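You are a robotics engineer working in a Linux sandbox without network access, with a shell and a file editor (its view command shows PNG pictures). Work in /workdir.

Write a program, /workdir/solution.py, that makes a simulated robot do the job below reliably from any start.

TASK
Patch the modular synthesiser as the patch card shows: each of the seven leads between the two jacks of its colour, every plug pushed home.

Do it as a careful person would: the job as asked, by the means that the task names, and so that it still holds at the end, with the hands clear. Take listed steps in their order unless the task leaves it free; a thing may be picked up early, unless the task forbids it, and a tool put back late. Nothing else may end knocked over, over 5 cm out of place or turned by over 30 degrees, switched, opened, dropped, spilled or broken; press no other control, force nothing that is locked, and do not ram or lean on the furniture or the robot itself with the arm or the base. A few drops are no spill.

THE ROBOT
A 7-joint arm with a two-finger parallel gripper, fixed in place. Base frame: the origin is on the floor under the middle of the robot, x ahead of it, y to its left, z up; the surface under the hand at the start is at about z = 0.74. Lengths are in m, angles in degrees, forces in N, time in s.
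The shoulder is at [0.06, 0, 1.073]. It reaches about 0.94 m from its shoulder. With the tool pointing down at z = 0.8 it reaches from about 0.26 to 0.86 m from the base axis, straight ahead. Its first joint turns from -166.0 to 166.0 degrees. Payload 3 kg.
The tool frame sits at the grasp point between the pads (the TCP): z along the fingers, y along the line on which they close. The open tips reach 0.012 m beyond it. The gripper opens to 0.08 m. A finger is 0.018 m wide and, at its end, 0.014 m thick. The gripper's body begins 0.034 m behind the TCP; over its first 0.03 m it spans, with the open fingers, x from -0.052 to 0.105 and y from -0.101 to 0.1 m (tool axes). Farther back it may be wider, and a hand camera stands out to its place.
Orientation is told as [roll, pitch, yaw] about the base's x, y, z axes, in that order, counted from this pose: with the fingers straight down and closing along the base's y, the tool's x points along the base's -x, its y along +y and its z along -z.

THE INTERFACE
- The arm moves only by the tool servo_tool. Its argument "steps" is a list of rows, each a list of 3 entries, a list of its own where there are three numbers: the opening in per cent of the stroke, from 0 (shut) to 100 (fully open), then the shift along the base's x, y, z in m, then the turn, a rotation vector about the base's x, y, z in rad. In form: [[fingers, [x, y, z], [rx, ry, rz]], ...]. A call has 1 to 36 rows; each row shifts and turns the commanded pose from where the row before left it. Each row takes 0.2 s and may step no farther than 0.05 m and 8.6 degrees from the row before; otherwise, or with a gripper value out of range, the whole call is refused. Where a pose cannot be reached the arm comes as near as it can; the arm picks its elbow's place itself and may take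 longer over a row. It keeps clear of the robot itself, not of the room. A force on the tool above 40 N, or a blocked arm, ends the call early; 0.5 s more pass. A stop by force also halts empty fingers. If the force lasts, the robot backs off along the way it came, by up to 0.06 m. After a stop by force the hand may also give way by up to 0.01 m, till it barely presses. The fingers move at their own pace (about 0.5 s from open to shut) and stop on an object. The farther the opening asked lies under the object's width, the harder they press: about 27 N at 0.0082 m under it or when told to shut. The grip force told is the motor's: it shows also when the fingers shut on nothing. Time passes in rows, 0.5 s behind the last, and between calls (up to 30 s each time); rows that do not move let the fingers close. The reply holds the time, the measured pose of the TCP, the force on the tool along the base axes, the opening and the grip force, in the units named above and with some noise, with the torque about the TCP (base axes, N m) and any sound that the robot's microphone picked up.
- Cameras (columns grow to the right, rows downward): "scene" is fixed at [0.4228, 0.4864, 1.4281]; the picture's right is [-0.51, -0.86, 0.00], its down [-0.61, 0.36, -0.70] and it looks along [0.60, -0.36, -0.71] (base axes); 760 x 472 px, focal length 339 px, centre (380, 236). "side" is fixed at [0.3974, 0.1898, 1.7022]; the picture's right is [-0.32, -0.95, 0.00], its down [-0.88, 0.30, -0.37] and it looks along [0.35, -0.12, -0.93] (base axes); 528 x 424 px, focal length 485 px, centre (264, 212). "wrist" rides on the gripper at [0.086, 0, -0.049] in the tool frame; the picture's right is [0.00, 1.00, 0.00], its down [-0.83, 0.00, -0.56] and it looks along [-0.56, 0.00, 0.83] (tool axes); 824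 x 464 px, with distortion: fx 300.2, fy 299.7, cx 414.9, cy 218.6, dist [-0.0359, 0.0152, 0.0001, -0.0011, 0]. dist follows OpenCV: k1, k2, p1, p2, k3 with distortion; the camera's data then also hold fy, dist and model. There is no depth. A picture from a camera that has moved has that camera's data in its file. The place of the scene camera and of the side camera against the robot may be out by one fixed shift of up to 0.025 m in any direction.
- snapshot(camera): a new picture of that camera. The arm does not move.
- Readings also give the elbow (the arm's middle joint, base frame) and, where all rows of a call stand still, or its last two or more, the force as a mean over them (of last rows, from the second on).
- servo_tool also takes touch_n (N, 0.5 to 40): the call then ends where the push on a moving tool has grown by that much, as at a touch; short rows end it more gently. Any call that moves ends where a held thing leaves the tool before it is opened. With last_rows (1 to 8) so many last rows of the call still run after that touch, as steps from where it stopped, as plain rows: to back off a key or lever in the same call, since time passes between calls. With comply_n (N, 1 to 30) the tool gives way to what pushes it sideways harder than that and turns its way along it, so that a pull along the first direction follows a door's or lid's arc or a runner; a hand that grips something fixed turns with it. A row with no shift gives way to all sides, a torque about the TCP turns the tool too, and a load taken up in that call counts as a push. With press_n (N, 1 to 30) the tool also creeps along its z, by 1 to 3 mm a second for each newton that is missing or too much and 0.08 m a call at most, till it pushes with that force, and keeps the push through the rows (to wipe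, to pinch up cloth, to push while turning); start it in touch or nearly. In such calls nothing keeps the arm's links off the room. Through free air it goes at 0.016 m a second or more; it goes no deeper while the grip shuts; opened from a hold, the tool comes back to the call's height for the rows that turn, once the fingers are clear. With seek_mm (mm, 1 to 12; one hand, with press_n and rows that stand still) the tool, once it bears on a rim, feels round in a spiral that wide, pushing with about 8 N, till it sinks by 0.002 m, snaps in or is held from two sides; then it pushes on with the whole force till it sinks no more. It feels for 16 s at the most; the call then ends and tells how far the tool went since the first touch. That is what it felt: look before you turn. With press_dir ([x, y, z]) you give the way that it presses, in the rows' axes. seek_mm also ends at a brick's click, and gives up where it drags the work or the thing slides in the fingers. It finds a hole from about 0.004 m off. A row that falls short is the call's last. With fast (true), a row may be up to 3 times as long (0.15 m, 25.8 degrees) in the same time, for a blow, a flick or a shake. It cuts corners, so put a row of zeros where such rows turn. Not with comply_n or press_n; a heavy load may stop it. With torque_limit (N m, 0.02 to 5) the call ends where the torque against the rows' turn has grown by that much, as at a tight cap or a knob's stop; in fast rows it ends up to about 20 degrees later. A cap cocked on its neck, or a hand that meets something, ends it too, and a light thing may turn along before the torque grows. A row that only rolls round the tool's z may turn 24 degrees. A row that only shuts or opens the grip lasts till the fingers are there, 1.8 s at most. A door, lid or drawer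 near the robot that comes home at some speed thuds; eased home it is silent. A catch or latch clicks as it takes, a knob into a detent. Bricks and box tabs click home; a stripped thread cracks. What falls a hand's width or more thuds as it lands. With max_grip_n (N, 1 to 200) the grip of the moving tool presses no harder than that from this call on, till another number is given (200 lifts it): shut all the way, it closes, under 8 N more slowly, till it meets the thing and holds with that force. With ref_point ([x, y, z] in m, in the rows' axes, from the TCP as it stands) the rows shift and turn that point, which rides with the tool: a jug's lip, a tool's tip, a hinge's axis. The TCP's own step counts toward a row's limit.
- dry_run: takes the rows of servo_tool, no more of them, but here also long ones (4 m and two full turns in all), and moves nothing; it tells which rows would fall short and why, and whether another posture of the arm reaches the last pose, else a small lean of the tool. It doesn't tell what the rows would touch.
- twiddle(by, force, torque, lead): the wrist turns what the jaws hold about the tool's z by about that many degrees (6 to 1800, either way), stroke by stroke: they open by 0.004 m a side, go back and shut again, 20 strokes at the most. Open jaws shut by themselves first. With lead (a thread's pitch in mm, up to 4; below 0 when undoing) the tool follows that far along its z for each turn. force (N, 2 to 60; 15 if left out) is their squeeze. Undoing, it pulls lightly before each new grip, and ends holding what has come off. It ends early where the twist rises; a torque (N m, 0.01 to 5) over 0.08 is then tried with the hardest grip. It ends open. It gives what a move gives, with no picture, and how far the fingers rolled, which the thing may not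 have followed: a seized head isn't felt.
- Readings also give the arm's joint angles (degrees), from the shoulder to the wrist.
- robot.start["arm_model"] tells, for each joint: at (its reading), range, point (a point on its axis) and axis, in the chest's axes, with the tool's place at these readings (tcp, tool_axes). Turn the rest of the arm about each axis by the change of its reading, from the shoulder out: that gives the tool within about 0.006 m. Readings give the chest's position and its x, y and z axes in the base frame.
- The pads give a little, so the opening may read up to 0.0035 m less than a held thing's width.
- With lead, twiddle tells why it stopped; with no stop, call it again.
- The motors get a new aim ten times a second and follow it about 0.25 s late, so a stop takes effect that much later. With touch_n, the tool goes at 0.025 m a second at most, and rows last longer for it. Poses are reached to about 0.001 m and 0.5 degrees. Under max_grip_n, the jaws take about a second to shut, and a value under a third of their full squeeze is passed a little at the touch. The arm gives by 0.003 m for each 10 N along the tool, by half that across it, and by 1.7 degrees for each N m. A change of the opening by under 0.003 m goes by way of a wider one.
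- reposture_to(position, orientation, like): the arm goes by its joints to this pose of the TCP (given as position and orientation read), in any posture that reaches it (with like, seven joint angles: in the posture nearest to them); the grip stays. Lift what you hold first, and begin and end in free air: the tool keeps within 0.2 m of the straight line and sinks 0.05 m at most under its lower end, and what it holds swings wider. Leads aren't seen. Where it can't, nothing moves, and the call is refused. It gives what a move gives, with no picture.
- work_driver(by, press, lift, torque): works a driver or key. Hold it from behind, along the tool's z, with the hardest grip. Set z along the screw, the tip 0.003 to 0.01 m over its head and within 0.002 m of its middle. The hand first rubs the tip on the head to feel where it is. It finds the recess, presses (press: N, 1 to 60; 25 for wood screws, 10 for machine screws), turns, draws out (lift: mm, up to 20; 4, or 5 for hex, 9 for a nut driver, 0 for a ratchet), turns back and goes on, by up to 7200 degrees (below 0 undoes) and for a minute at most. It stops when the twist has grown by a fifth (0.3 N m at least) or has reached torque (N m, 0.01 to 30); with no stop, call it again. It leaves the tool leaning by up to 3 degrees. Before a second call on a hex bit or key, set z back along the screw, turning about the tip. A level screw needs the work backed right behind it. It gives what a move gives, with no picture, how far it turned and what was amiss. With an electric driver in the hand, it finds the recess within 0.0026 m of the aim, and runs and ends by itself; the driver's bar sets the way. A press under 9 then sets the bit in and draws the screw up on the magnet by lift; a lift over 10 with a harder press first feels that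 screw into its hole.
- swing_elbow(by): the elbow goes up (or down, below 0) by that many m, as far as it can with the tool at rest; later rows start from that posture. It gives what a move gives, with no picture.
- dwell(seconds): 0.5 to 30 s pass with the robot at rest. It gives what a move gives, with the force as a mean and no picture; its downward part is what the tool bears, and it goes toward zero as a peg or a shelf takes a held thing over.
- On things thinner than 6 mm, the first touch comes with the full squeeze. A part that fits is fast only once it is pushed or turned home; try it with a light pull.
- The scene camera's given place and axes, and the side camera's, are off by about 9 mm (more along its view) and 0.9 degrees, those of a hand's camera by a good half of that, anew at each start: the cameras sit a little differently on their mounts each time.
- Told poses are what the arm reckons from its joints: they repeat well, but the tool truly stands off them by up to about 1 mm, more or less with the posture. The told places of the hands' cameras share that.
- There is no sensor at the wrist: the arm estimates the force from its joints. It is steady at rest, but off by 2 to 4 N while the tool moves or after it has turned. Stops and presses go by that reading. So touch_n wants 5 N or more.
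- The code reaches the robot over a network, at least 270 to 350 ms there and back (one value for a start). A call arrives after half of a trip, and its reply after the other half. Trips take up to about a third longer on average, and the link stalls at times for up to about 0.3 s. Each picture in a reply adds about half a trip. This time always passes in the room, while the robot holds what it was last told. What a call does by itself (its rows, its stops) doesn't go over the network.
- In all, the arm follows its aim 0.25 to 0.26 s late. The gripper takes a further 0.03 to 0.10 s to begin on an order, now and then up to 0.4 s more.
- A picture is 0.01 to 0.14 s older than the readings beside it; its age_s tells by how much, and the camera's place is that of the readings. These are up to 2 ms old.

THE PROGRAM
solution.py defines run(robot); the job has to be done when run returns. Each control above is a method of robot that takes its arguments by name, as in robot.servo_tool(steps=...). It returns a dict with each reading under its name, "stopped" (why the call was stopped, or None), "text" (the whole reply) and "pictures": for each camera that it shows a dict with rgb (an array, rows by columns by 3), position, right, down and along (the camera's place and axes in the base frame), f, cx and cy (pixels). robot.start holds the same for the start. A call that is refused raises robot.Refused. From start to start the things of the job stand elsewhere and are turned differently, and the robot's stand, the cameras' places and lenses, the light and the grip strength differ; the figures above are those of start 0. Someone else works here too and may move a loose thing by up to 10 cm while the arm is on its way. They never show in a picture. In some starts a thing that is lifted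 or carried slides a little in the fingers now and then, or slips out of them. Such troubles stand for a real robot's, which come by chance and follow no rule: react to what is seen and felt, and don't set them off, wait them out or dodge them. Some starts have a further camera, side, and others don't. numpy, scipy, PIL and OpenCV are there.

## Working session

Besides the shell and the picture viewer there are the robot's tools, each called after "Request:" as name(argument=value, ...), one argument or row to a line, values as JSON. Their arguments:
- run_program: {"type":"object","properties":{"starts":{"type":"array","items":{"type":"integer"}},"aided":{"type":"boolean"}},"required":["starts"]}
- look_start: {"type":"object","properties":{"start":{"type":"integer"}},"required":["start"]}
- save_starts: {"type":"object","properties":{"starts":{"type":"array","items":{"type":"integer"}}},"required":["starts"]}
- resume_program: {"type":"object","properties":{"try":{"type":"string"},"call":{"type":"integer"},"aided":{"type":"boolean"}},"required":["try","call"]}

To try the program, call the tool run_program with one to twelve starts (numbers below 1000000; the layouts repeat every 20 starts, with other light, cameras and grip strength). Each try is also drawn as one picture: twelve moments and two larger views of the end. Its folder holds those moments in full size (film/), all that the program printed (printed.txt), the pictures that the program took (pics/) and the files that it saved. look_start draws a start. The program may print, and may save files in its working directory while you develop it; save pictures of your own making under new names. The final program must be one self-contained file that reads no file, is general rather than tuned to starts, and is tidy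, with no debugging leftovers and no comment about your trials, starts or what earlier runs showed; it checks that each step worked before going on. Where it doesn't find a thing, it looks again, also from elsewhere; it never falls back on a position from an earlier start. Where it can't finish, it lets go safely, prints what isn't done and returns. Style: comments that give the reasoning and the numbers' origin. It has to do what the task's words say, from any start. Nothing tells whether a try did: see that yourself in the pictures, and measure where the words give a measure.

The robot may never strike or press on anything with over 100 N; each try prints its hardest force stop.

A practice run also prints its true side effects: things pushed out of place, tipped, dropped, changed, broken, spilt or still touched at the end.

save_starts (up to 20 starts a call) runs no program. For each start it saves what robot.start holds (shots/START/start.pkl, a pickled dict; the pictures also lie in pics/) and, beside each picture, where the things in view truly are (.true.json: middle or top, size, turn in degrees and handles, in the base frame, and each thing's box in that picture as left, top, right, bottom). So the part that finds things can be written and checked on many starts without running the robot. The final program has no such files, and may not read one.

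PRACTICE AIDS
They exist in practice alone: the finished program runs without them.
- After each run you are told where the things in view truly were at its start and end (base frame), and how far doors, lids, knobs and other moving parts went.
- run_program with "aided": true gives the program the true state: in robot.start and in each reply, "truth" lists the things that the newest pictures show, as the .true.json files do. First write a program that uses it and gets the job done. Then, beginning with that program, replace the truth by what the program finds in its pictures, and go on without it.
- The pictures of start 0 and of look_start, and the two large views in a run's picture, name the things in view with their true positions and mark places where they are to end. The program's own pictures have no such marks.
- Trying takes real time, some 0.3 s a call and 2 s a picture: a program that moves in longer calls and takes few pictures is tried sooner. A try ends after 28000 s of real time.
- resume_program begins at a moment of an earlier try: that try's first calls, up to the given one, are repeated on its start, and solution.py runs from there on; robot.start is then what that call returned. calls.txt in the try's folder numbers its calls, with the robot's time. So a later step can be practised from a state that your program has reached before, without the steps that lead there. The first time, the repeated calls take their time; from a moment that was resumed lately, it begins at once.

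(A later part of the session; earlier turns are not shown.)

Request:
run_program(
  starts=[121,125,129,123,126,127,132,133,134,135,136,138],
  aided=false,
)

```text
start 121: the program ran to its end; ended at 1212 s after 667 calls; force stops 0; side effects: none; picture: runs/032_start121/film.png
truly, at the start (base frame, m): red modular lead middle [0.862, 0.247, 0.743]; red patch plug middle [0.841, 0.141, 0.745], turned 157.0 degrees; red patch plug middle [0.882, 0.141, 0.745], turned 161.0 degrees; blue modular lead middle [0.694, 0.293, 0.743]; blue patch plug middle [0.708, 0.186, 0.745], turned 29.0 degrees; blue patch plug middle [0.748, 0.199, 0.745], turned 178.0 degrees; pink modular lead middle [0.558, 0.207, 0.743]; pink patch plug middle [0.547, 0.103, 0.745], turned 14.0 degrees; pink patch plug middle [0.583, 0.1, 0.745], turned 173.0 degrees; yellow modular lead middle [0.487, 0.216, 0.743]; yellow patch plug middle [0.445, 0.115, 0.745], turned 10.0 degrees; yellow patch plug middle [0.484, 0.108, 0.745], turned 29.0 degrees; green modular lead middle [0.728, -0.424, 0.744]; green patch plug middle [0.754, -0.309, 0.745], turned 80.0 degrees; green patch plug middle [0.793, -0.349, 0.745], turned -16.0 degrees; orange modular lead middle [0.701, -0.459, 0.743]
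truly, at the end (base frame, m): red modular lead middle [0.683, 0.053, 0.818]; red patch plug middle [0.683, 0.083, 0.801], turned -149.0 degrees; red patch plug middle [0.713, -0.03, 0.801], turned 7.0 degrees; blue modular lead middle [0.692, -0.106, 0.821]; blue patch plug middle [0.711, -0.086, 0.801], turned 173.0 degrees; blue patch plug middle [0.679, -0.029, 0.801], turned 16.0 degrees; pink modular lead middle [0.745, -0.201, 0.84]; pink patch plug middle [0.706, -0.226, 0.801], turned 120.0 degrees; pink patch plug middle [0.674, -0.169, 0.801], turned 179.0 degrees; yellow modular lead middle [0.746, -0.005, 0.818]; yellow patch plug middle [0.681, 0.027, 0.801], turned -164.0 degrees; yellow patch plug middle [0.712, -0.058, 0.801], turned 170.0 degrees; green modular lead middle [0.746, -0.046, 0.843]; green patch plug middle [0.68, -0.001, 0.802], turned -2.0 degrees; green patch plug middle [0.71, -0.114, 0.801], turned -26.0 degrees; orange modular lead middle [0.716, -0.048, 0.86]
seated 14 set()
END wall 1831 calls 667

start 125: the program ran to its end; ended at 920 s after 505 calls; force stops 0; side effects: none; picture: runs/032_start125/film.png
truly, at the start (base frame, m): red modular lead middle [0.795, 0.332, 0.743]; red patch plug middle [0.746, 0.235, 0.745], turned 141.0 degrees; red patch plug middle [0.786, 0.223, 0.745], turned 145.0 degrees; blue modular lead middle [0.651, 0.313, 0.743]; blue patch plug middle [0.651, 0.205, 0.745], turned 21.0 degrees; blue patch plug middle [0.692, 0.213, 0.745], turned 171.0 degrees; pink modular lead middle [0.516, 0.248, 0.743]; pink patch plug middle [0.49, 0.143, 0.745], turned 7.0 degrees; pink patch plug middle [0.532, 0.14, 0.745], turned 157.0 degrees; yellow modular lead middle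 [0.409, 0.268, 0.743]; yellow patch plug middle [0.406, 0.16, 0.745], turned 20.0 degrees; yellow patch plug middle [0.447, 0.166, 0.745], turned 74.0 degrees; green modular lead middle [0.768, -0.384, 0.743]; green patch plug middle [0.739, -0.28, 0.745], turned 172.0 degrees; green patch plug middle [0.78, -0.276, 0.745], turned 30.0 degrees; orange modular lead middle [0.62, -0.398, 0.743]
truly, at the end (base frame, m): red modular lead middle [0.673, 0.065, 0.819]; red patch plug middle [0.617, 0.127, 0.801], turned -147.0 degrees; blue modular lead middle [0.632, -0.064, 0.824]; blue patch plug middle [0.608, 0.015, 0.801], turned -157.0 degrees; blue patch plug middle [0.638, -0.043, 0.801], turned -12.0 degrees; pink modular lead middle [0.632, -0.195, 0.808]; pink patch plug middle [0.597, -0.125, 0.801], turned -164.0 degrees; pink patch plug middle [0.627, -0.183, 0.802], turned -12.0 degrees; yellow modular lead middle [0.68, 0.038, 0.842]; yellow patch plug middle [0.64, -0.016, 0.801], turned 156.0 degrees; yellow patch plug middle [0.613, 0.071, 0.801], turned -178.0 degrees; green modular lead middle [0.671, -0.003, 0.851]; green patch plug middle [0.61, 0.043, 0.801], turned -8.0 degrees; green patch plug middle [0.636, -0.071, 0.801], turned 30.0 degrees; orange modular lead middle [0.626, 0.03, 0.847]; orange patch plug middle [0.633, -0.099, 0.801], turned 168.0 degrees
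seated 14 set()
END wall 1378 calls 505

start 129: the program ran to its end; ended at 1115 s after 636 calls; force stops 0; side effects: none; picture: runs/032_start129/film.png
truly, at the start (base frame, m): red modular lead middle [0.801, 0.306, 0.743]; red patch plug middle [0.79, 0.199, 0.745], turned 84.0 degrees; red patch plug middle [0.832, 0.201, 0.745], turned 172.0 degrees; blue modular lead middle [0.755, 0.399, 0.743]; blue patch plug middle [0.713, 0.296, 0.745], turned 7.0 degrees; blue patch plug middle [0.745, 0.297, 0.745], turned 71.0 degrees; pink modular lead middle [0.664, 0.358, 0.743]; pink patch plug middle [0.624, 0.257, 0.745], turned 0.0 degrees; pink patch plug middle [0.666, 0.249, 0.745], turned 149.0 degrees; yellow modular lead middle [0.486, 0.313, 0.743]; yellow patch plug middle [0.441, 0.214, 0.745], turned -3.0 degrees; yellow patch plug middle [0.482, 0.204, 0.745], turned 51.0 degrees; green modular lead middle [0.769, -0.352, 0.743]; green patch plug middle [0.746, -0.246, 0.745], turned 168.0 degrees; green patch plug middle [0.788, -0.245, 0.745], turned 25.0 degrees; orange modular lead middle [0.835, -0.251, 0.743]
truly, at the end (base frame, m): red modular lead middle [0.652, 0.123, 0.84]; red patch plug middle [0.633, 0.177, 0.802], turned -154.0 degrees; red patch plug middle [0.649, 0.061, 0.802], turned -83.0 degrees; blue modular lead middle [0.674, 0.016, 0.834]; blue patch plug middle [0.615, 0.066, 0.801], turned -156.0 degrees; blue patch plug middle [0.64, 0.006, 0.801], turned 121.0 degrees; pink modular lead middle [0.663, -0.091, 0.848]; pink patch plug middle [0.619, -0.132, 0.801], turned 145.0 degrees; pink patch plug middle [0.594, -0.072, 0.801], turned 177.0 degrees; yellow modular lead middle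 [0.689, 0.085, 0.84]; yellow patch plug middle [0.645, 0.034, 0.802], turned 131.0 degrees; yellow patch plug middle [0.624, 0.122, 0.802], turned 176.0 degrees; green modular lead middle [0.679, 0.042, 0.849]; green patch plug middle [0.62, 0.094, 0.802], turned 9.0 degrees; green patch plug middle [0.636, -0.022, 0.801], turned -22.0 degrees; orange modular lead middle [0.661, 0.05, 0.853]
MISHAP blue the plug has slid between the pads
MISHAP green no plug stands out between the pads
seated 14 set()
END wall 1643 calls 636

start 123: the program ran to its end; ended at 1096 s after 595 calls; force stops 0; side effects: none; picture: runs/032_start123/film.png
truly, at the start (base frame, m): red modular lead middle [0.747, 0.428, 0.743]; red patch plug middle [0.754, 0.32, 0.745], turned 171.0 degrees; red patch plug middle [0.795, 0.33, 0.745], turned 176.0 degrees; blue modular lead middle [0.663, 0.417, 0.743]; blue patch plug middle [0.649, 0.31, 0.745], turned 14.0 degrees; blue patch plug middle [0.691, 0.312, 0.745], turned 163.0 degrees; pink modular lead middle [0.571, 0.34, 0.743]; pink patch plug middle [0.518, 0.245, 0.745], turned -8.0 degrees; pink patch plug middle [0.558, 0.232, 0.745], turned 141.0 degrees; yellow modular lead middle [0.432, 0.279, 0.743]; yellow patch plug middle [0.395, 0.177, 0.745], turned 1.0 degrees; yellow patch plug middle [0.436, 0.17, 0.745], turned 56.0 degrees; green modular lead middle [0.724, -0.3, 0.744]; green patch plug middle [0.731, -0.191, 0.745], turned 164.0 degrees; green patch plug middle [0.771, -0.203, 0.745], turned -12.0 degrees; orange modular lead middle [0.699, -0.312, 0.744]
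truly, at the end (base frame, m): red modular lead middle [0.683, 0.174, 0.82]; red patch plug middle [0.62, 0.213, 0.803], turned -141.0 degrees; red patch plug middle [0.66, 0.103, 0.801], turned -145.0 degrees; blue modular lead middle [0.664, 0.026, 0.823]; blue patch plug middle [0.626, 0.101, 0.801], turned -146.0 degrees; blue patch plug middle [0.664, 0.047, 0.801], turned 13.0 degrees; pink modular lead middle [0.677, -0.102, 0.812]; pink patch plug middle [0.634, -0.039, 0.801], turned -146.0 degrees; pink patch plug middle [0.671, -0.093, 0.801], turned 16.0 degrees; yellow modular lead middle [0.692, 0.127, 0.827]; yellow patch plug middle [0.623, 0.156, 0.801], turned -150.0 degrees; yellow patch plug middle [0.662, 0.075, 0.801], turned -21.0 degrees; green modular lead middle [0.616, 0.094, 0.823]; green patch plug middle [0.625, 0.129, 0.802], turned 5.0 degrees; green patch plug middle [0.665, 0.019, 0.801], turned -21.0 degrees; orange modular lead middle [0.642, 0.092, 0.852]
seated 14 set()
END wall 1572 calls 595

start 126: the program ran to its end; ended at 962 s after 537 calls; force stops 0; side effects: none; picture: runs/032_start126/film.png
truly, at the start (base frame, m): red modular lead middle [0.815, 0.29, 0.743]; red patch plug middle [0.788, 0.185, 0.745], turned 153.0 degrees; red patch plug middle [0.829, 0.183, 0.745], turned 158.0 degrees; blue modular lead middle [0.736, 0.276, 0.743]; blue patch plug middle [0.7, 0.174, 0.745], turned 2.0 degrees; blue patch plug middle [0.741, 0.168, 0.745], turned 151.0 degrees; pink modular lead middle [0.573, 0.211, 0.743]; pink patch plug middle [0.528, 0.112, 0.745], turned -3.0 degrees; pink patch plug middle [0.569, 0.102, 0.745], turned 146.0 degrees; yellow modular lead middle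 [0.406, 0.213, 0.743]; yellow patch plug middle [0.431, 0.108, 0.745], turned 35.0 degrees; yellow patch plug middle [0.469, 0.125, 0.745], turned 89.0 degrees; green modular lead middle [0.744, -0.413, 0.745]; green patch plug middle [0.795, -0.315, 0.745], turned -38.0 degrees; green patch plug middle [0.826, -0.345, 0.745], turned -41.0 degrees; orange modular lead middle [0.721, -0.421, 0.745]
truly, at the end (base frame, m): red modular lead middle [0.711, 0.025, 0.83]; red patch plug middle [0.695, -0.047, 0.802], turned 175.0 degrees; red patch plug middle [0.638, 0.055, 0.801], turned -163.0 degrees; blue modular lead middle [0.721, -0.105, 0.824]; blue patch plug middle [0.661, -0.054, 0.801], turned -140.0 degrees; blue patch plug middle [0.707, -0.102, 0.801], turned 27.0 degrees; pink modular lead middle [0.743, -0.25, 0.811]; pink patch plug middle [0.691, -0.191, 0.801], turned -138.0 degrees; pink patch plug middle [0.736, -0.239, 0.801], turned -14.0 degrees; yellow modular lead middle [0.723, -0.02, 0.836]; yellow patch plug middle [0.65, 0.0, 0.801], turned -142.0 degrees; yellow patch plug middle [0.701, -0.075, 0.801], turned 9.0 degrees; green modular lead middle [0.728, -0.058, 0.852]; green patch plug middle [0.656, -0.027, 0.801], turned 38.0 degrees; green patch plug middle [0.713, -0.129, 0.801], turned 28.0 degrees; orange modular lead middle [0.711, -0.055, 0.852]
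seated 14 set()
END wall 1359 calls 537

start 127: the program ran to its end; ended at 1209 s after 674 calls; force stops 1, the hardest at 40 N; side effects: none; picture: runs/032_start127/film.png
truly, at the start (base frame, m): red modular lead middle [0.811, 0.373, 0.743]; red patch plug middle [0.825, 0.266, 0.745], turned 39.0 degrees; red patch plug middle [0.865, 0.279, 0.745], turned 173.0 degrees; blue modular lead middle [0.802, 0.257, 0.743]; blue patch plug middle [0.786, 0.164, 0.745], turned -15.0 degrees; blue patch plug middle [0.825, 0.148, 0.745], turned 151.0 degrees; pink modular lead middle [0.631, 0.386, 0.743]; pink patch plug middle [0.624, 0.277, 0.745], turned 18.0 degrees; pink patch plug middle [0.666, 0.283, 0.745], turned 167.0 degrees; yellow modular lead middle [0.487, 0.219, 0.743]; yellow patch plug middle [0.506, 0.112, 0.745], turned 32.0 degrees; yellow patch plug middle [0.545, 0.128, 0.745], turned 86.0 degrees; green modular lead middle [0.767, -0.354, 0.743]; green patch plug middle [0.769, -0.246, 0.745], turned 162.0 degrees; green patch plug middle [0.81, -0.255, 0.745], turned 11.0 degrees; orange modular lead middle [0.763, -0.2, 0.743]
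truly, at the end (base frame, m): red modular lead middle [0.691, 0.127, 0.826]; red patch plug middle [0.617, 0.173, 0.801], turned -160.0 degrees; red patch plug middle [0.658, 0.064, 0.801], turned -117.0 degrees; blue modular lead middle [0.693, 0.053, 0.834]; blue patch plug middle [0.624, 0.061, 0.801], turned 34.0 degrees; blue patch plug middle [0.662, 0.008, 0.801], turned -6.0 degrees; pink modular lead middle [0.679, -0.147, 0.812]; pink patch plug middle [0.672, -0.132, 0.803], turned -164.0 degrees; pink patch plug middle [0.634, -0.078, 0.801], turned 34.0 degrees; yellow modular lead middle [0.689, 0.098, 0.823]; yellow patch plug middle [0.621, 0.117, 0.802], turned -154.0 degrees; yellow patch plug middle [0.66, 0.036, 0.801], turned -146.0 degrees; green modular lead middle [0.695, 0.037, 0.839]; green patch plug middle [0.664, -0.02, 0.802], turned -5.0 degrees; green patch plug middle [0.623, 0.089, 0.802], turned 13.0 degrees; orange modular lead middle [0.627, 0.03, 0.822]
MISHAP blue the arm fell short
MISHAP green no plug stands out between the pads
seated 14 set()
END wall 1769 calls 674

start 132: the program ran to its end; ended at 1461 s after 814 calls; force stops 0; side effects: none; picture: runs/032_start132/film.png
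truly, at the start (base frame, m): red modular lead middle [0.755, 0.375, 0.744]; red patch plug middle [0.789, 0.273, 0.745], turned 30.0 degrees; red patch plug middle [0.826, 0.291, 0.745], turned 32.0 degrees; blue modular lead middle [0.684, 0.404, 0.743]; blue patch plug middle [0.664, 0.297, 0.745], turned 10.0 degrees; blue patch plug middle [0.702, 0.299, 0.745], turned 170.0 degrees; pink modular lead middle [0.594, 0.371, 0.743]; pink patch plug middle [0.567, 0.266, 0.745], turned 7.0 degrees; pink patch plug middle [0.609, 0.263, 0.745], turned 157.0 degrees; yellow modular lead middle [0.347, 0.211, 0.743]; yellow patch plug middle [0.396, 0.114, 0.745], turned 48.0 degrees; yellow patch plug middle [0.429, 0.139, 0.745], turned 103.0 degrees; green modular lead middle [0.753, -0.342, 0.743]; green patch plug middle [0.718, -0.239, 0.745], turned 174.0 degrees; green patch plug middle [0.759, -0.234, 0.745], turned 32.0 degrees; orange modular lead middle [0.659, -0.334, 0.743]
truly, at the end (base frame, m): red modular lead middle [0.577, 0.124, 0.831]; red patch plug middle [0.557, 0.149, 0.802], turned -131.0 degrees; red patch plug middle [0.619, 0.05, 0.801], turned 4.0 degrees; blue modular lead middle [0.622, -0.036, 0.818]; blue patch plug middle [0.634, -0.004, 0.801], turned 102.0 degrees; blue patch plug middle [0.587, 0.041, 0.801], turned -159.0 degrees; pink modular lead middle [0.69, -0.078, 0.856]; pink patch plug middle [0.671, -0.139, 0.802], turned 164.0 degrees; pink patch plug middle [0.624, -0.094, 0.801], turned -134.0 degrees; yellow modular lead middle [0.648, 0.084, 0.837]; yellow patch plug middle [0.627, 0.023, 0.803], turned -174.0 degrees; yellow patch plug middle [0.572, 0.095, 0.801], turned -161.0 degrees; green modular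 lead middle [0.654, 0.045, 0.849]; green patch plug middle [0.579, 0.068, 0.801], turned 30.0 degrees; green patch plug middle [0.642, -0.031, 0.801], turned -6.0 degrees; orange modular lead middle [0.638, 0.045, 0.858]
MISHAP blue the plug did not go into its jack
MISHAP pink the plug did not go into its jack
seated 14 set()
END wall 2410 calls 814

start 133: the program ran to its end; ended at 898 s after 485 calls; force stops 0; side effects: none; picture: runs/032_start133/film.png
truly, at the start (base frame, m): red modular lead middle [0.806, 0.334, 0.743]; red patch plug middle [0.787, 0.227, 0.745], turned 158.0 degrees; red patch plug middle [0.829, 0.228, 0.745], turned 162.0 degrees; blue modular lead middle [0.723, 0.353, 0.743]; blue patch plug middle [0.702, 0.247, 0.745], turned 10.0 degrees; blue patch plug middle [0.744, 0.247, 0.745], turned 160.0 degrees; pink modular lead middle [0.619, 0.393, 0.743]; pink patch plug middle [0.608, 0.285, 0.745], turned 15.0 degrees; pink patch plug middle [0.649, 0.289, 0.745], turned 165.0 degrees; yellow modular lead middle [0.492, 0.325, 0.743]; yellow patch plug middle [0.522, 0.22, 0.745], turned 37.0 degrees; yellow patch plug middle [0.559, 0.239, 0.745], turned 92.0 degrees; green modular lead middle [0.784, -0.348, 0.745]; green patch plug middle [0.825, -0.242, 0.745], turned 142.0 degrees; green patch plug middle [0.862, -0.277, 0.745], turned -30.0 degrees; orange modular lead middle [0.753, -0.351, 0.743]
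truly, at the end (base frame, m): red modular lead middle [0.7, 0.113, 0.82]; red patch plug middle [0.647, 0.171, 0.801], turned -157.0 degrees; red patch plug middle [0.666, 0.055, 0.801], turned -155.0 degrees; blue modular lead middle [0.702, 0.04, 0.844]; blue patch plug middle [0.658, 0.0, 0.801], turned 177.0 degrees; blue patch plug middle [0.632, 0.06, 0.801], turned -160.0 degrees; pink modular lead middle [0.681, -0.091, 0.858]; pink patch plug middle [0.613, -0.079, 0.801], turned -155.0 degrees; pink patch plug middle [0.639, -0.139, 0.802], turned -179.0 degrees; yellow modular lead middle [0.704, 0.08, 0.827]; yellow patch plug middle [0.64, 0.115, 0.801], turned 175.0 degrees; yellow patch plug middle [0.662, 0.027, 0.801], turned -47.0 degrees; green modular lead middle [0.696, 0.037, 0.852]; green patch plug middle [0.636, 0.087, 0.801], turned -1.0 degrees; green patch plug middle [0.654, -0.028, 0.801], turned -33.0 degrees; orange modular lead middle [0.681, 0.043, 0.857]
seated 14 set()
END wall 1222 calls 485

start 134: the program ran to its end; ended at 1090 s after 628 calls; force stops 1, the hardest at 40 N; side effects: none; picture: runs/032_start134/film.png
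truly, at the start (base frame, m): red modular lead middle [0.834, 0.249, 0.743]; red patch plug middle [0.807, 0.144, 0.745], turned 153.0 degrees; red patch plug middle [0.848, 0.141, 0.745], turned 158.0 degrees; blue modular lead middle [0.744, 0.304, 0.743]; blue patch plug middle [0.733, 0.196, 0.745], turned 16.0 degrees; blue patch plug middle [0.775, 0.2, 0.745], turned 166.0 degrees; pink modular lead middle [0.553, 0.202, 0.743]; pink patch plug middle [0.502, 0.107, 0.745], turned -7.0 degrees; pink patch plug middle [0.542, 0.094, 0.745], turned 143.0 degrees; yellow modular lead middle [0.626, 0.334, 0.742]; yellow patch plug middle [0.613, 0.226, 0.745], turned 9.0 degrees; yellow patch plug middle [0.655, 0.229, 0.745], turned 175.0 degrees; green modular lead middle [0.762, -0.435, 0.743]; green patch plug middle [0.768, -0.327, 0.745], turned 153.0 degrees; green patch plug middle [0.809, -0.337, 0.745], turned 10.0 degrees; orange modular lead middle [0.689, -0.474, 0.743]
truly, at the end (base frame, m): red modular lead middle [0.71, 0.022, 0.831]; red patch plug middle [0.649, 0.063, 0.801], turned -148.0 degrees; red patch plug middle [0.692, -0.045, 0.801], turned 60.0 degrees; blue modular lead middle [0.734, -0.063, 0.843]; blue patch plug middle [0.697, -0.101, 0.801], turned 179.0 degrees; blue patch plug middle [0.659, -0.049, 0.801], turned -169.0 degrees; pink modular lead middle [0.715, -0.252, 0.811]; pink patch plug middle [0.671, -0.188, 0.801], turned -160.0 degrees; pink patch plug middle [0.71, -0.241, 0.801], turned -1.0 degrees; yellow modular lead middle [0.721, 0.002, 0.848]; yellow patch plug middle [0.695, -0.073, 0.802], turned 160.0 degrees; yellow patch plug middle [0.654, 0.007, 0.801], turned -170.0 degrees; green modular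 lead middle [0.726, -0.06, 0.855]; green patch plug middle [0.656, -0.021, 0.802], turned 18.0 degrees; green patch plug middle [0.7, -0.129, 0.802], turned -36.0 degrees; orange modular lead middle [0.71, -0.054, 0.853]
seated 14 set()
END wall 1573 calls 628

start 135: the program ran to its end; ended at 2748 s after 1548 calls; force stops 0; side effects: none; picture: runs/032_start135/film.png
truly, at the start (base frame, m): red modular lead middle [0.871, -0.175, 0.743]; red patch plug middle [0.819, -0.27, 0.745], turned 139.0 degrees; red patch plug middle [0.859, -0.283, 0.745], turned 144.0 degrees; blue modular lead middle [0.803, -0.119, 0.743]; blue patch plug middle [0.732, -0.202, 0.745], turned -94.0 degrees; blue patch plug middle [0.769, -0.223, 0.745], turned 142.0 degrees; pink modular lead middle [0.765, -0.117, 0.744]; pink patch plug middle [0.656, -0.132, 0.745], turned -71.0 degrees; pink patch plug middle [0.672, -0.171, 0.745], turned -70.0 degrees; yellow modular lead middle [0.638, -0.023, 0.743]; yellow patch plug middle [0.548, -0.084, 0.745], turned -34.0 degrees; yellow patch plug middle [0.578, -0.114, 0.745], turned 20.0 degrees; green modular lead middle [0.4, -0.694, 0.743]; green patch plug middle [0.44, -0.593, 0.745], turned 134.0 degrees; green patch plug middle [0.476, -0.616, 0.745], turned -8.0 degrees; orange modular lead middle [0.276, -0.61, 0.743]
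truly, at the end (base frame, m): red modular lead middle [0.566, -0.249, 0.831]; red patch plug middle [0.594, -0.217, 0.802], turned -168.0 degrees; red patch plug middle [0.548, -0.325, 0.801], turned 97.0 degrees; blue modular lead middle [0.566, -0.307, 0.84]; blue patch plug middle [0.512, -0.368, 0.801], turned -137.0 degrees; blue patch plug middle [0.522, -0.303, 0.801], turned 147.0 degrees; pink modular lead middle [0.453, -0.484, 0.83]; pink patch plug middle [0.422, -0.476, 0.801], turned -49.0 degrees; pink patch plug middle [0.432, -0.411, 0.801], turned -21.0 degrees; yellow modular lead middle [0.584, -0.333, 0.824]; yellow patch plug middle [0.53, -0.346, 0.801], turned 120.0 degrees; yellow patch plug middle [0.558, -0.26, 0.802], turned 104.0 degrees; green modular lead middle [0.565, -0.355, 0.847]; green patch plug middle [0.54, -0.282, 0.801], turned -31.0 degrees; green patch plug middle [0.494, -0.389, 0.802], turned -36.0 degrees; orange modular lead middle [0.547, -0.34, 0.86]
MISHAP red stopped in row 4: the held thing left the tool; the commanded pose is now the measured one
MISHAP red the plug did not go into its jack
MISHAP yellow the plug did not go into its jack
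MISHAP green no plug stands out between the pads
seated 14 set()
END wall 4068 calls 1548

start 136: the program ran to its end; ended at 1300 s after 706 calls; force stops 0; side effects: none; picture: runs/032_start136/film.png
truly, at the start (base frame, m): red modular lead middle [0.81, -0.379, 0.743]; red patch plug middle [0.722, -0.444, 0.745], turned 110.0 degrees; red patch plug middle [0.753, -0.472, 0.745], turned 117.0 degrees; blue modular lead middle [0.702, -0.393, 0.743]; blue patch plug middle [0.601, -0.434, 0.745], turned -47.0 degrees; blue patch plug middle [0.624, -0.469, 0.745], turned 105.0 degrees; pink modular lead middle [0.655, -0.217, 0.743]; pink patch plug middle [0.554, -0.256, 0.745], turned -48.0 degrees; pink patch plug middle [0.576, -0.291, 0.745], turned 102.0 degrees; yellow modular lead middle [0.546, -0.08, 0.743]; yellow patch plug middle [0.498, -0.177, 0.745], turned -5.0 degrees; yellow patch plug middle [0.538, -0.188, 0.745], turned 49.0 degrees; green modular lead middle [0.296, -0.733, 0.743]; green patch plug middle [0.371, -0.657, 0.745], turned 92.0 degrees; green patch plug middle [0.398, -0.689, 0.745], turned 47.0 degrees; orange modular lead middle [0.2, -0.745, 0.743]
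truly, at the end (base frame, m): red modular lead middle [0.505, -0.394, 0.819]; red patch plug middle [0.505, -0.324, 0.801], turned 167.0 degrees; red patch plug middle [0.433, -0.416, 0.802], turned 86.0 degrees; blue modular lead middle [0.377, -0.463, 0.823]; blue patch plug middle [0.414, -0.389, 0.802], turned -45.0 degrees; blue patch plug middle [0.388, -0.448, 0.801], turned -79.0 degrees; pink modular lead middle [0.322, -0.54, 0.845]; pink patch plug middle [0.299, -0.469, 0.801], turned 140.0 degrees; pink patch plug middle [0.273, -0.529, 0.801], turned 136.0 degrees; yellow modular lead middle [0.476, -0.428, 0.827]; yellow patch plug middle [0.46, -0.356, 0.801], turned 133.0 degrees; yellow patch plug middle [0.411, -0.432, 0.801], turned -87.0 degrees; green modular lead middle [0.44, -0.452, 0.846]; green patch plug middle [0.437, -0.373, 0.801], turned -39.0 degrees; green patch plug middle [0.365, -0.465, 0.801], turned -75.0 degrees; orange modular lead middle [0.435, -0.435, 0.855]
MISHAP orange something keeps the fingers from a standing plug
MISHAP orange something keeps the fingers from a standing plug
MISHAP pink no plug stands out between the pads
seated 14 set()
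END wall 1811 calls 706

start 138: the program ran to its end; ended at 1007 s after 552 calls; force stops 0; side effects: none; picture: runs/032_start138/film.png
truly, at the start (base frame, m): red modular lead middle [0.737, 0.332, 0.743]; red patch plug middle [0.74, 0.223, 0.745], turned 63.0 degrees; red patch plug middle [0.781, 0.232, 0.745], turned 146.0 degrees; blue modular lead middle [0.763, 0.247, 0.744]; blue patch plug middle [0.734, 0.147, 0.745], turned 0.0 degrees; blue patch plug middle [0.776, 0.139, 0.745], turned 88.0 degrees; pink modular lead middle [0.653, 0.358, 0.743]; pink patch plug middle [0.604, 0.262, 0.745], turned -5.0 degrees; pink patch plug middle [0.644, 0.25, 0.745], turned 141.0 degrees; yellow modular lead middle [0.408, 0.258, 0.743]; yellow patch plug middle [0.427, 0.151, 0.745], turned 32.0 degrees; yellow patch plug middle [0.466, 0.166, 0.745], turned 86.0 degrees; green modular lead middle [0.715, -0.31, 0.743]; green patch plug middle [0.734, -0.203, 0.745], turned 145.0 degrees; green patch plug middle [0.773, -0.218, 0.745], turned 3.0 degrees; orange modular lead middle [0.619, -0.373, 0.743]
truly, at the end (base frame, m): red modular lead middle [0.653, 0.114, 0.829]; red patch plug middle [0.613, 0.065, 0.801], turned 140.0 degrees; red patch plug middle [0.588, 0.179, 0.801], turned -164.0 degrees; blue modular lead middle [0.638, 0.058, 0.844]; blue patch plug middle [0.579, 0.067, 0.801], turned -4.0 degrees; blue patch plug middle [0.608, 0.009, 0.801], turned -149.0 degrees; pink modular lead middle [0.637, -0.094, 0.834]; pink patch plug middle [0.597, -0.13, 0.801], turned 117.0 degrees; pink patch plug middle [0.568, -0.072, 0.801], turned -172.0 degrees; yellow modular lead middle [0.651, 0.095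, 0.839]; yellow patch plug middle [0.584, 0.123, 0.802], turned -175.0 degrees; yellow patch plug middle [0.61, 0.037, 0.801], turned -56.0 degrees; green modular lead middle [0.641, 0.05, 0.853]; green patch plug middle [0.581, 0.095, 0.801], turned 4.0 degrees; green patch plug middle [0.606, -0.019, 0.801], turned 43.0 degrees; orange modular lead middle [0.625, 0.055, 0.861]
seated 14 set()
END wall 1387 calls 552
```

```bash
cd /workdir; ls; ls dev dev/src; cat dev/final.sh; cat dev/ev2.sh; wc -l dev/src/*.py
```

```text
dev
pics
runs
shots
solution.py
start0
dev:
ba0.py
base0.py
build.sh
cal8.pkl
cases.pkl
debug.py
e1.py
e2.py
e3.py
e4.py
e5.py
e6.py
e7.py
e8.py
ev.sh
ev2.sh
exp_fault.py
exp_fault2.py
exp_flip.py
exp_hook.py
exp_ins.py
exp_kink.py
exp_res.py
exp_ride.py
final.sh
geo.py
held.pkl
kin.py
lg.sh
lib.py
mkexp.py
mkres.py
mont.py
mp.py
opt.py
sh.py
sol013.py
src
src_021
src_026
src_028
src_032
src_v1
stat.py
t1.py
t10.py
t11.py
t12.py
t13.py
t14.py
t15.py
t16.py
t2.py
t20.py
t21.py
t22.py
t23.py
t24.py
t3.py
t30.py
t31.py
t32.py
t33.py
t34.py
t35.py
t36.py
t37.py
t38.py
t4.py
t5.py
t6.py
t7.py
t8.py
t9.py
which.py

dev/src:
10_geometry.py
20_panel.py
25_colour.py
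30_card.py
40_table.py
50_arm.py
60_grips.py
65_held.py
67_seated.py
70_job.py
#!/bin/bash
# final.sh: the sources without the debug lines and without the wrapper
cd /workdir; cat dev/src/*.py | grep -v '#D$' > solution.py; python3 -m py_compile solution.py && rm -rf __pycache__; grep -n 'print(' solution.py; wc solution.py
#!/bin/bash
# compact events, one line per step
awk '/snap wrist/{n=$1} /^=====/{printf "\n%s%s:", substr($2,1,3),$3} /^grip/{g=$0; gsub(/\. /," ",g); gsub(/\.\]/,"]",g); gsub(/ +/," ",g); gsub(/\[ /,"[",g); sub(/grip [a-z]+ /,"",g); printf " %s", g} /^held/{ if ($3=="unseen") printf " h%s?",n; else printf " h%s(%s,%s)",n,$3,$5} /^poke/{printf " P%s", $4} /^push/{printf " %s%s", ($3=="snap"?"S":"j"), ($2=="regrip"?"R":"") $4} /^(lay|lane|draw|look|rider|fold|brush)/{printf " %s", $1} /^check/{printf " [%s]", $0} /^MISHAP/{printf " !%s", substr($0,8,48)}' /workdir/runs/$1/log.txt; echo
  158 dev/src/10_geometry.py
  147 dev/src/20_panel.py
   31 dev/src/25_colour.py
   65 dev/src/30_card.py
  189 dev/src/40_table.py
  179 dev/src/50_arm.py
  180 dev/src/60_grips.py
  108 dev/src/65_held.py
   23 dev/src/67_seated.py
  748 dev/src/70_job.py
 1828 total
```

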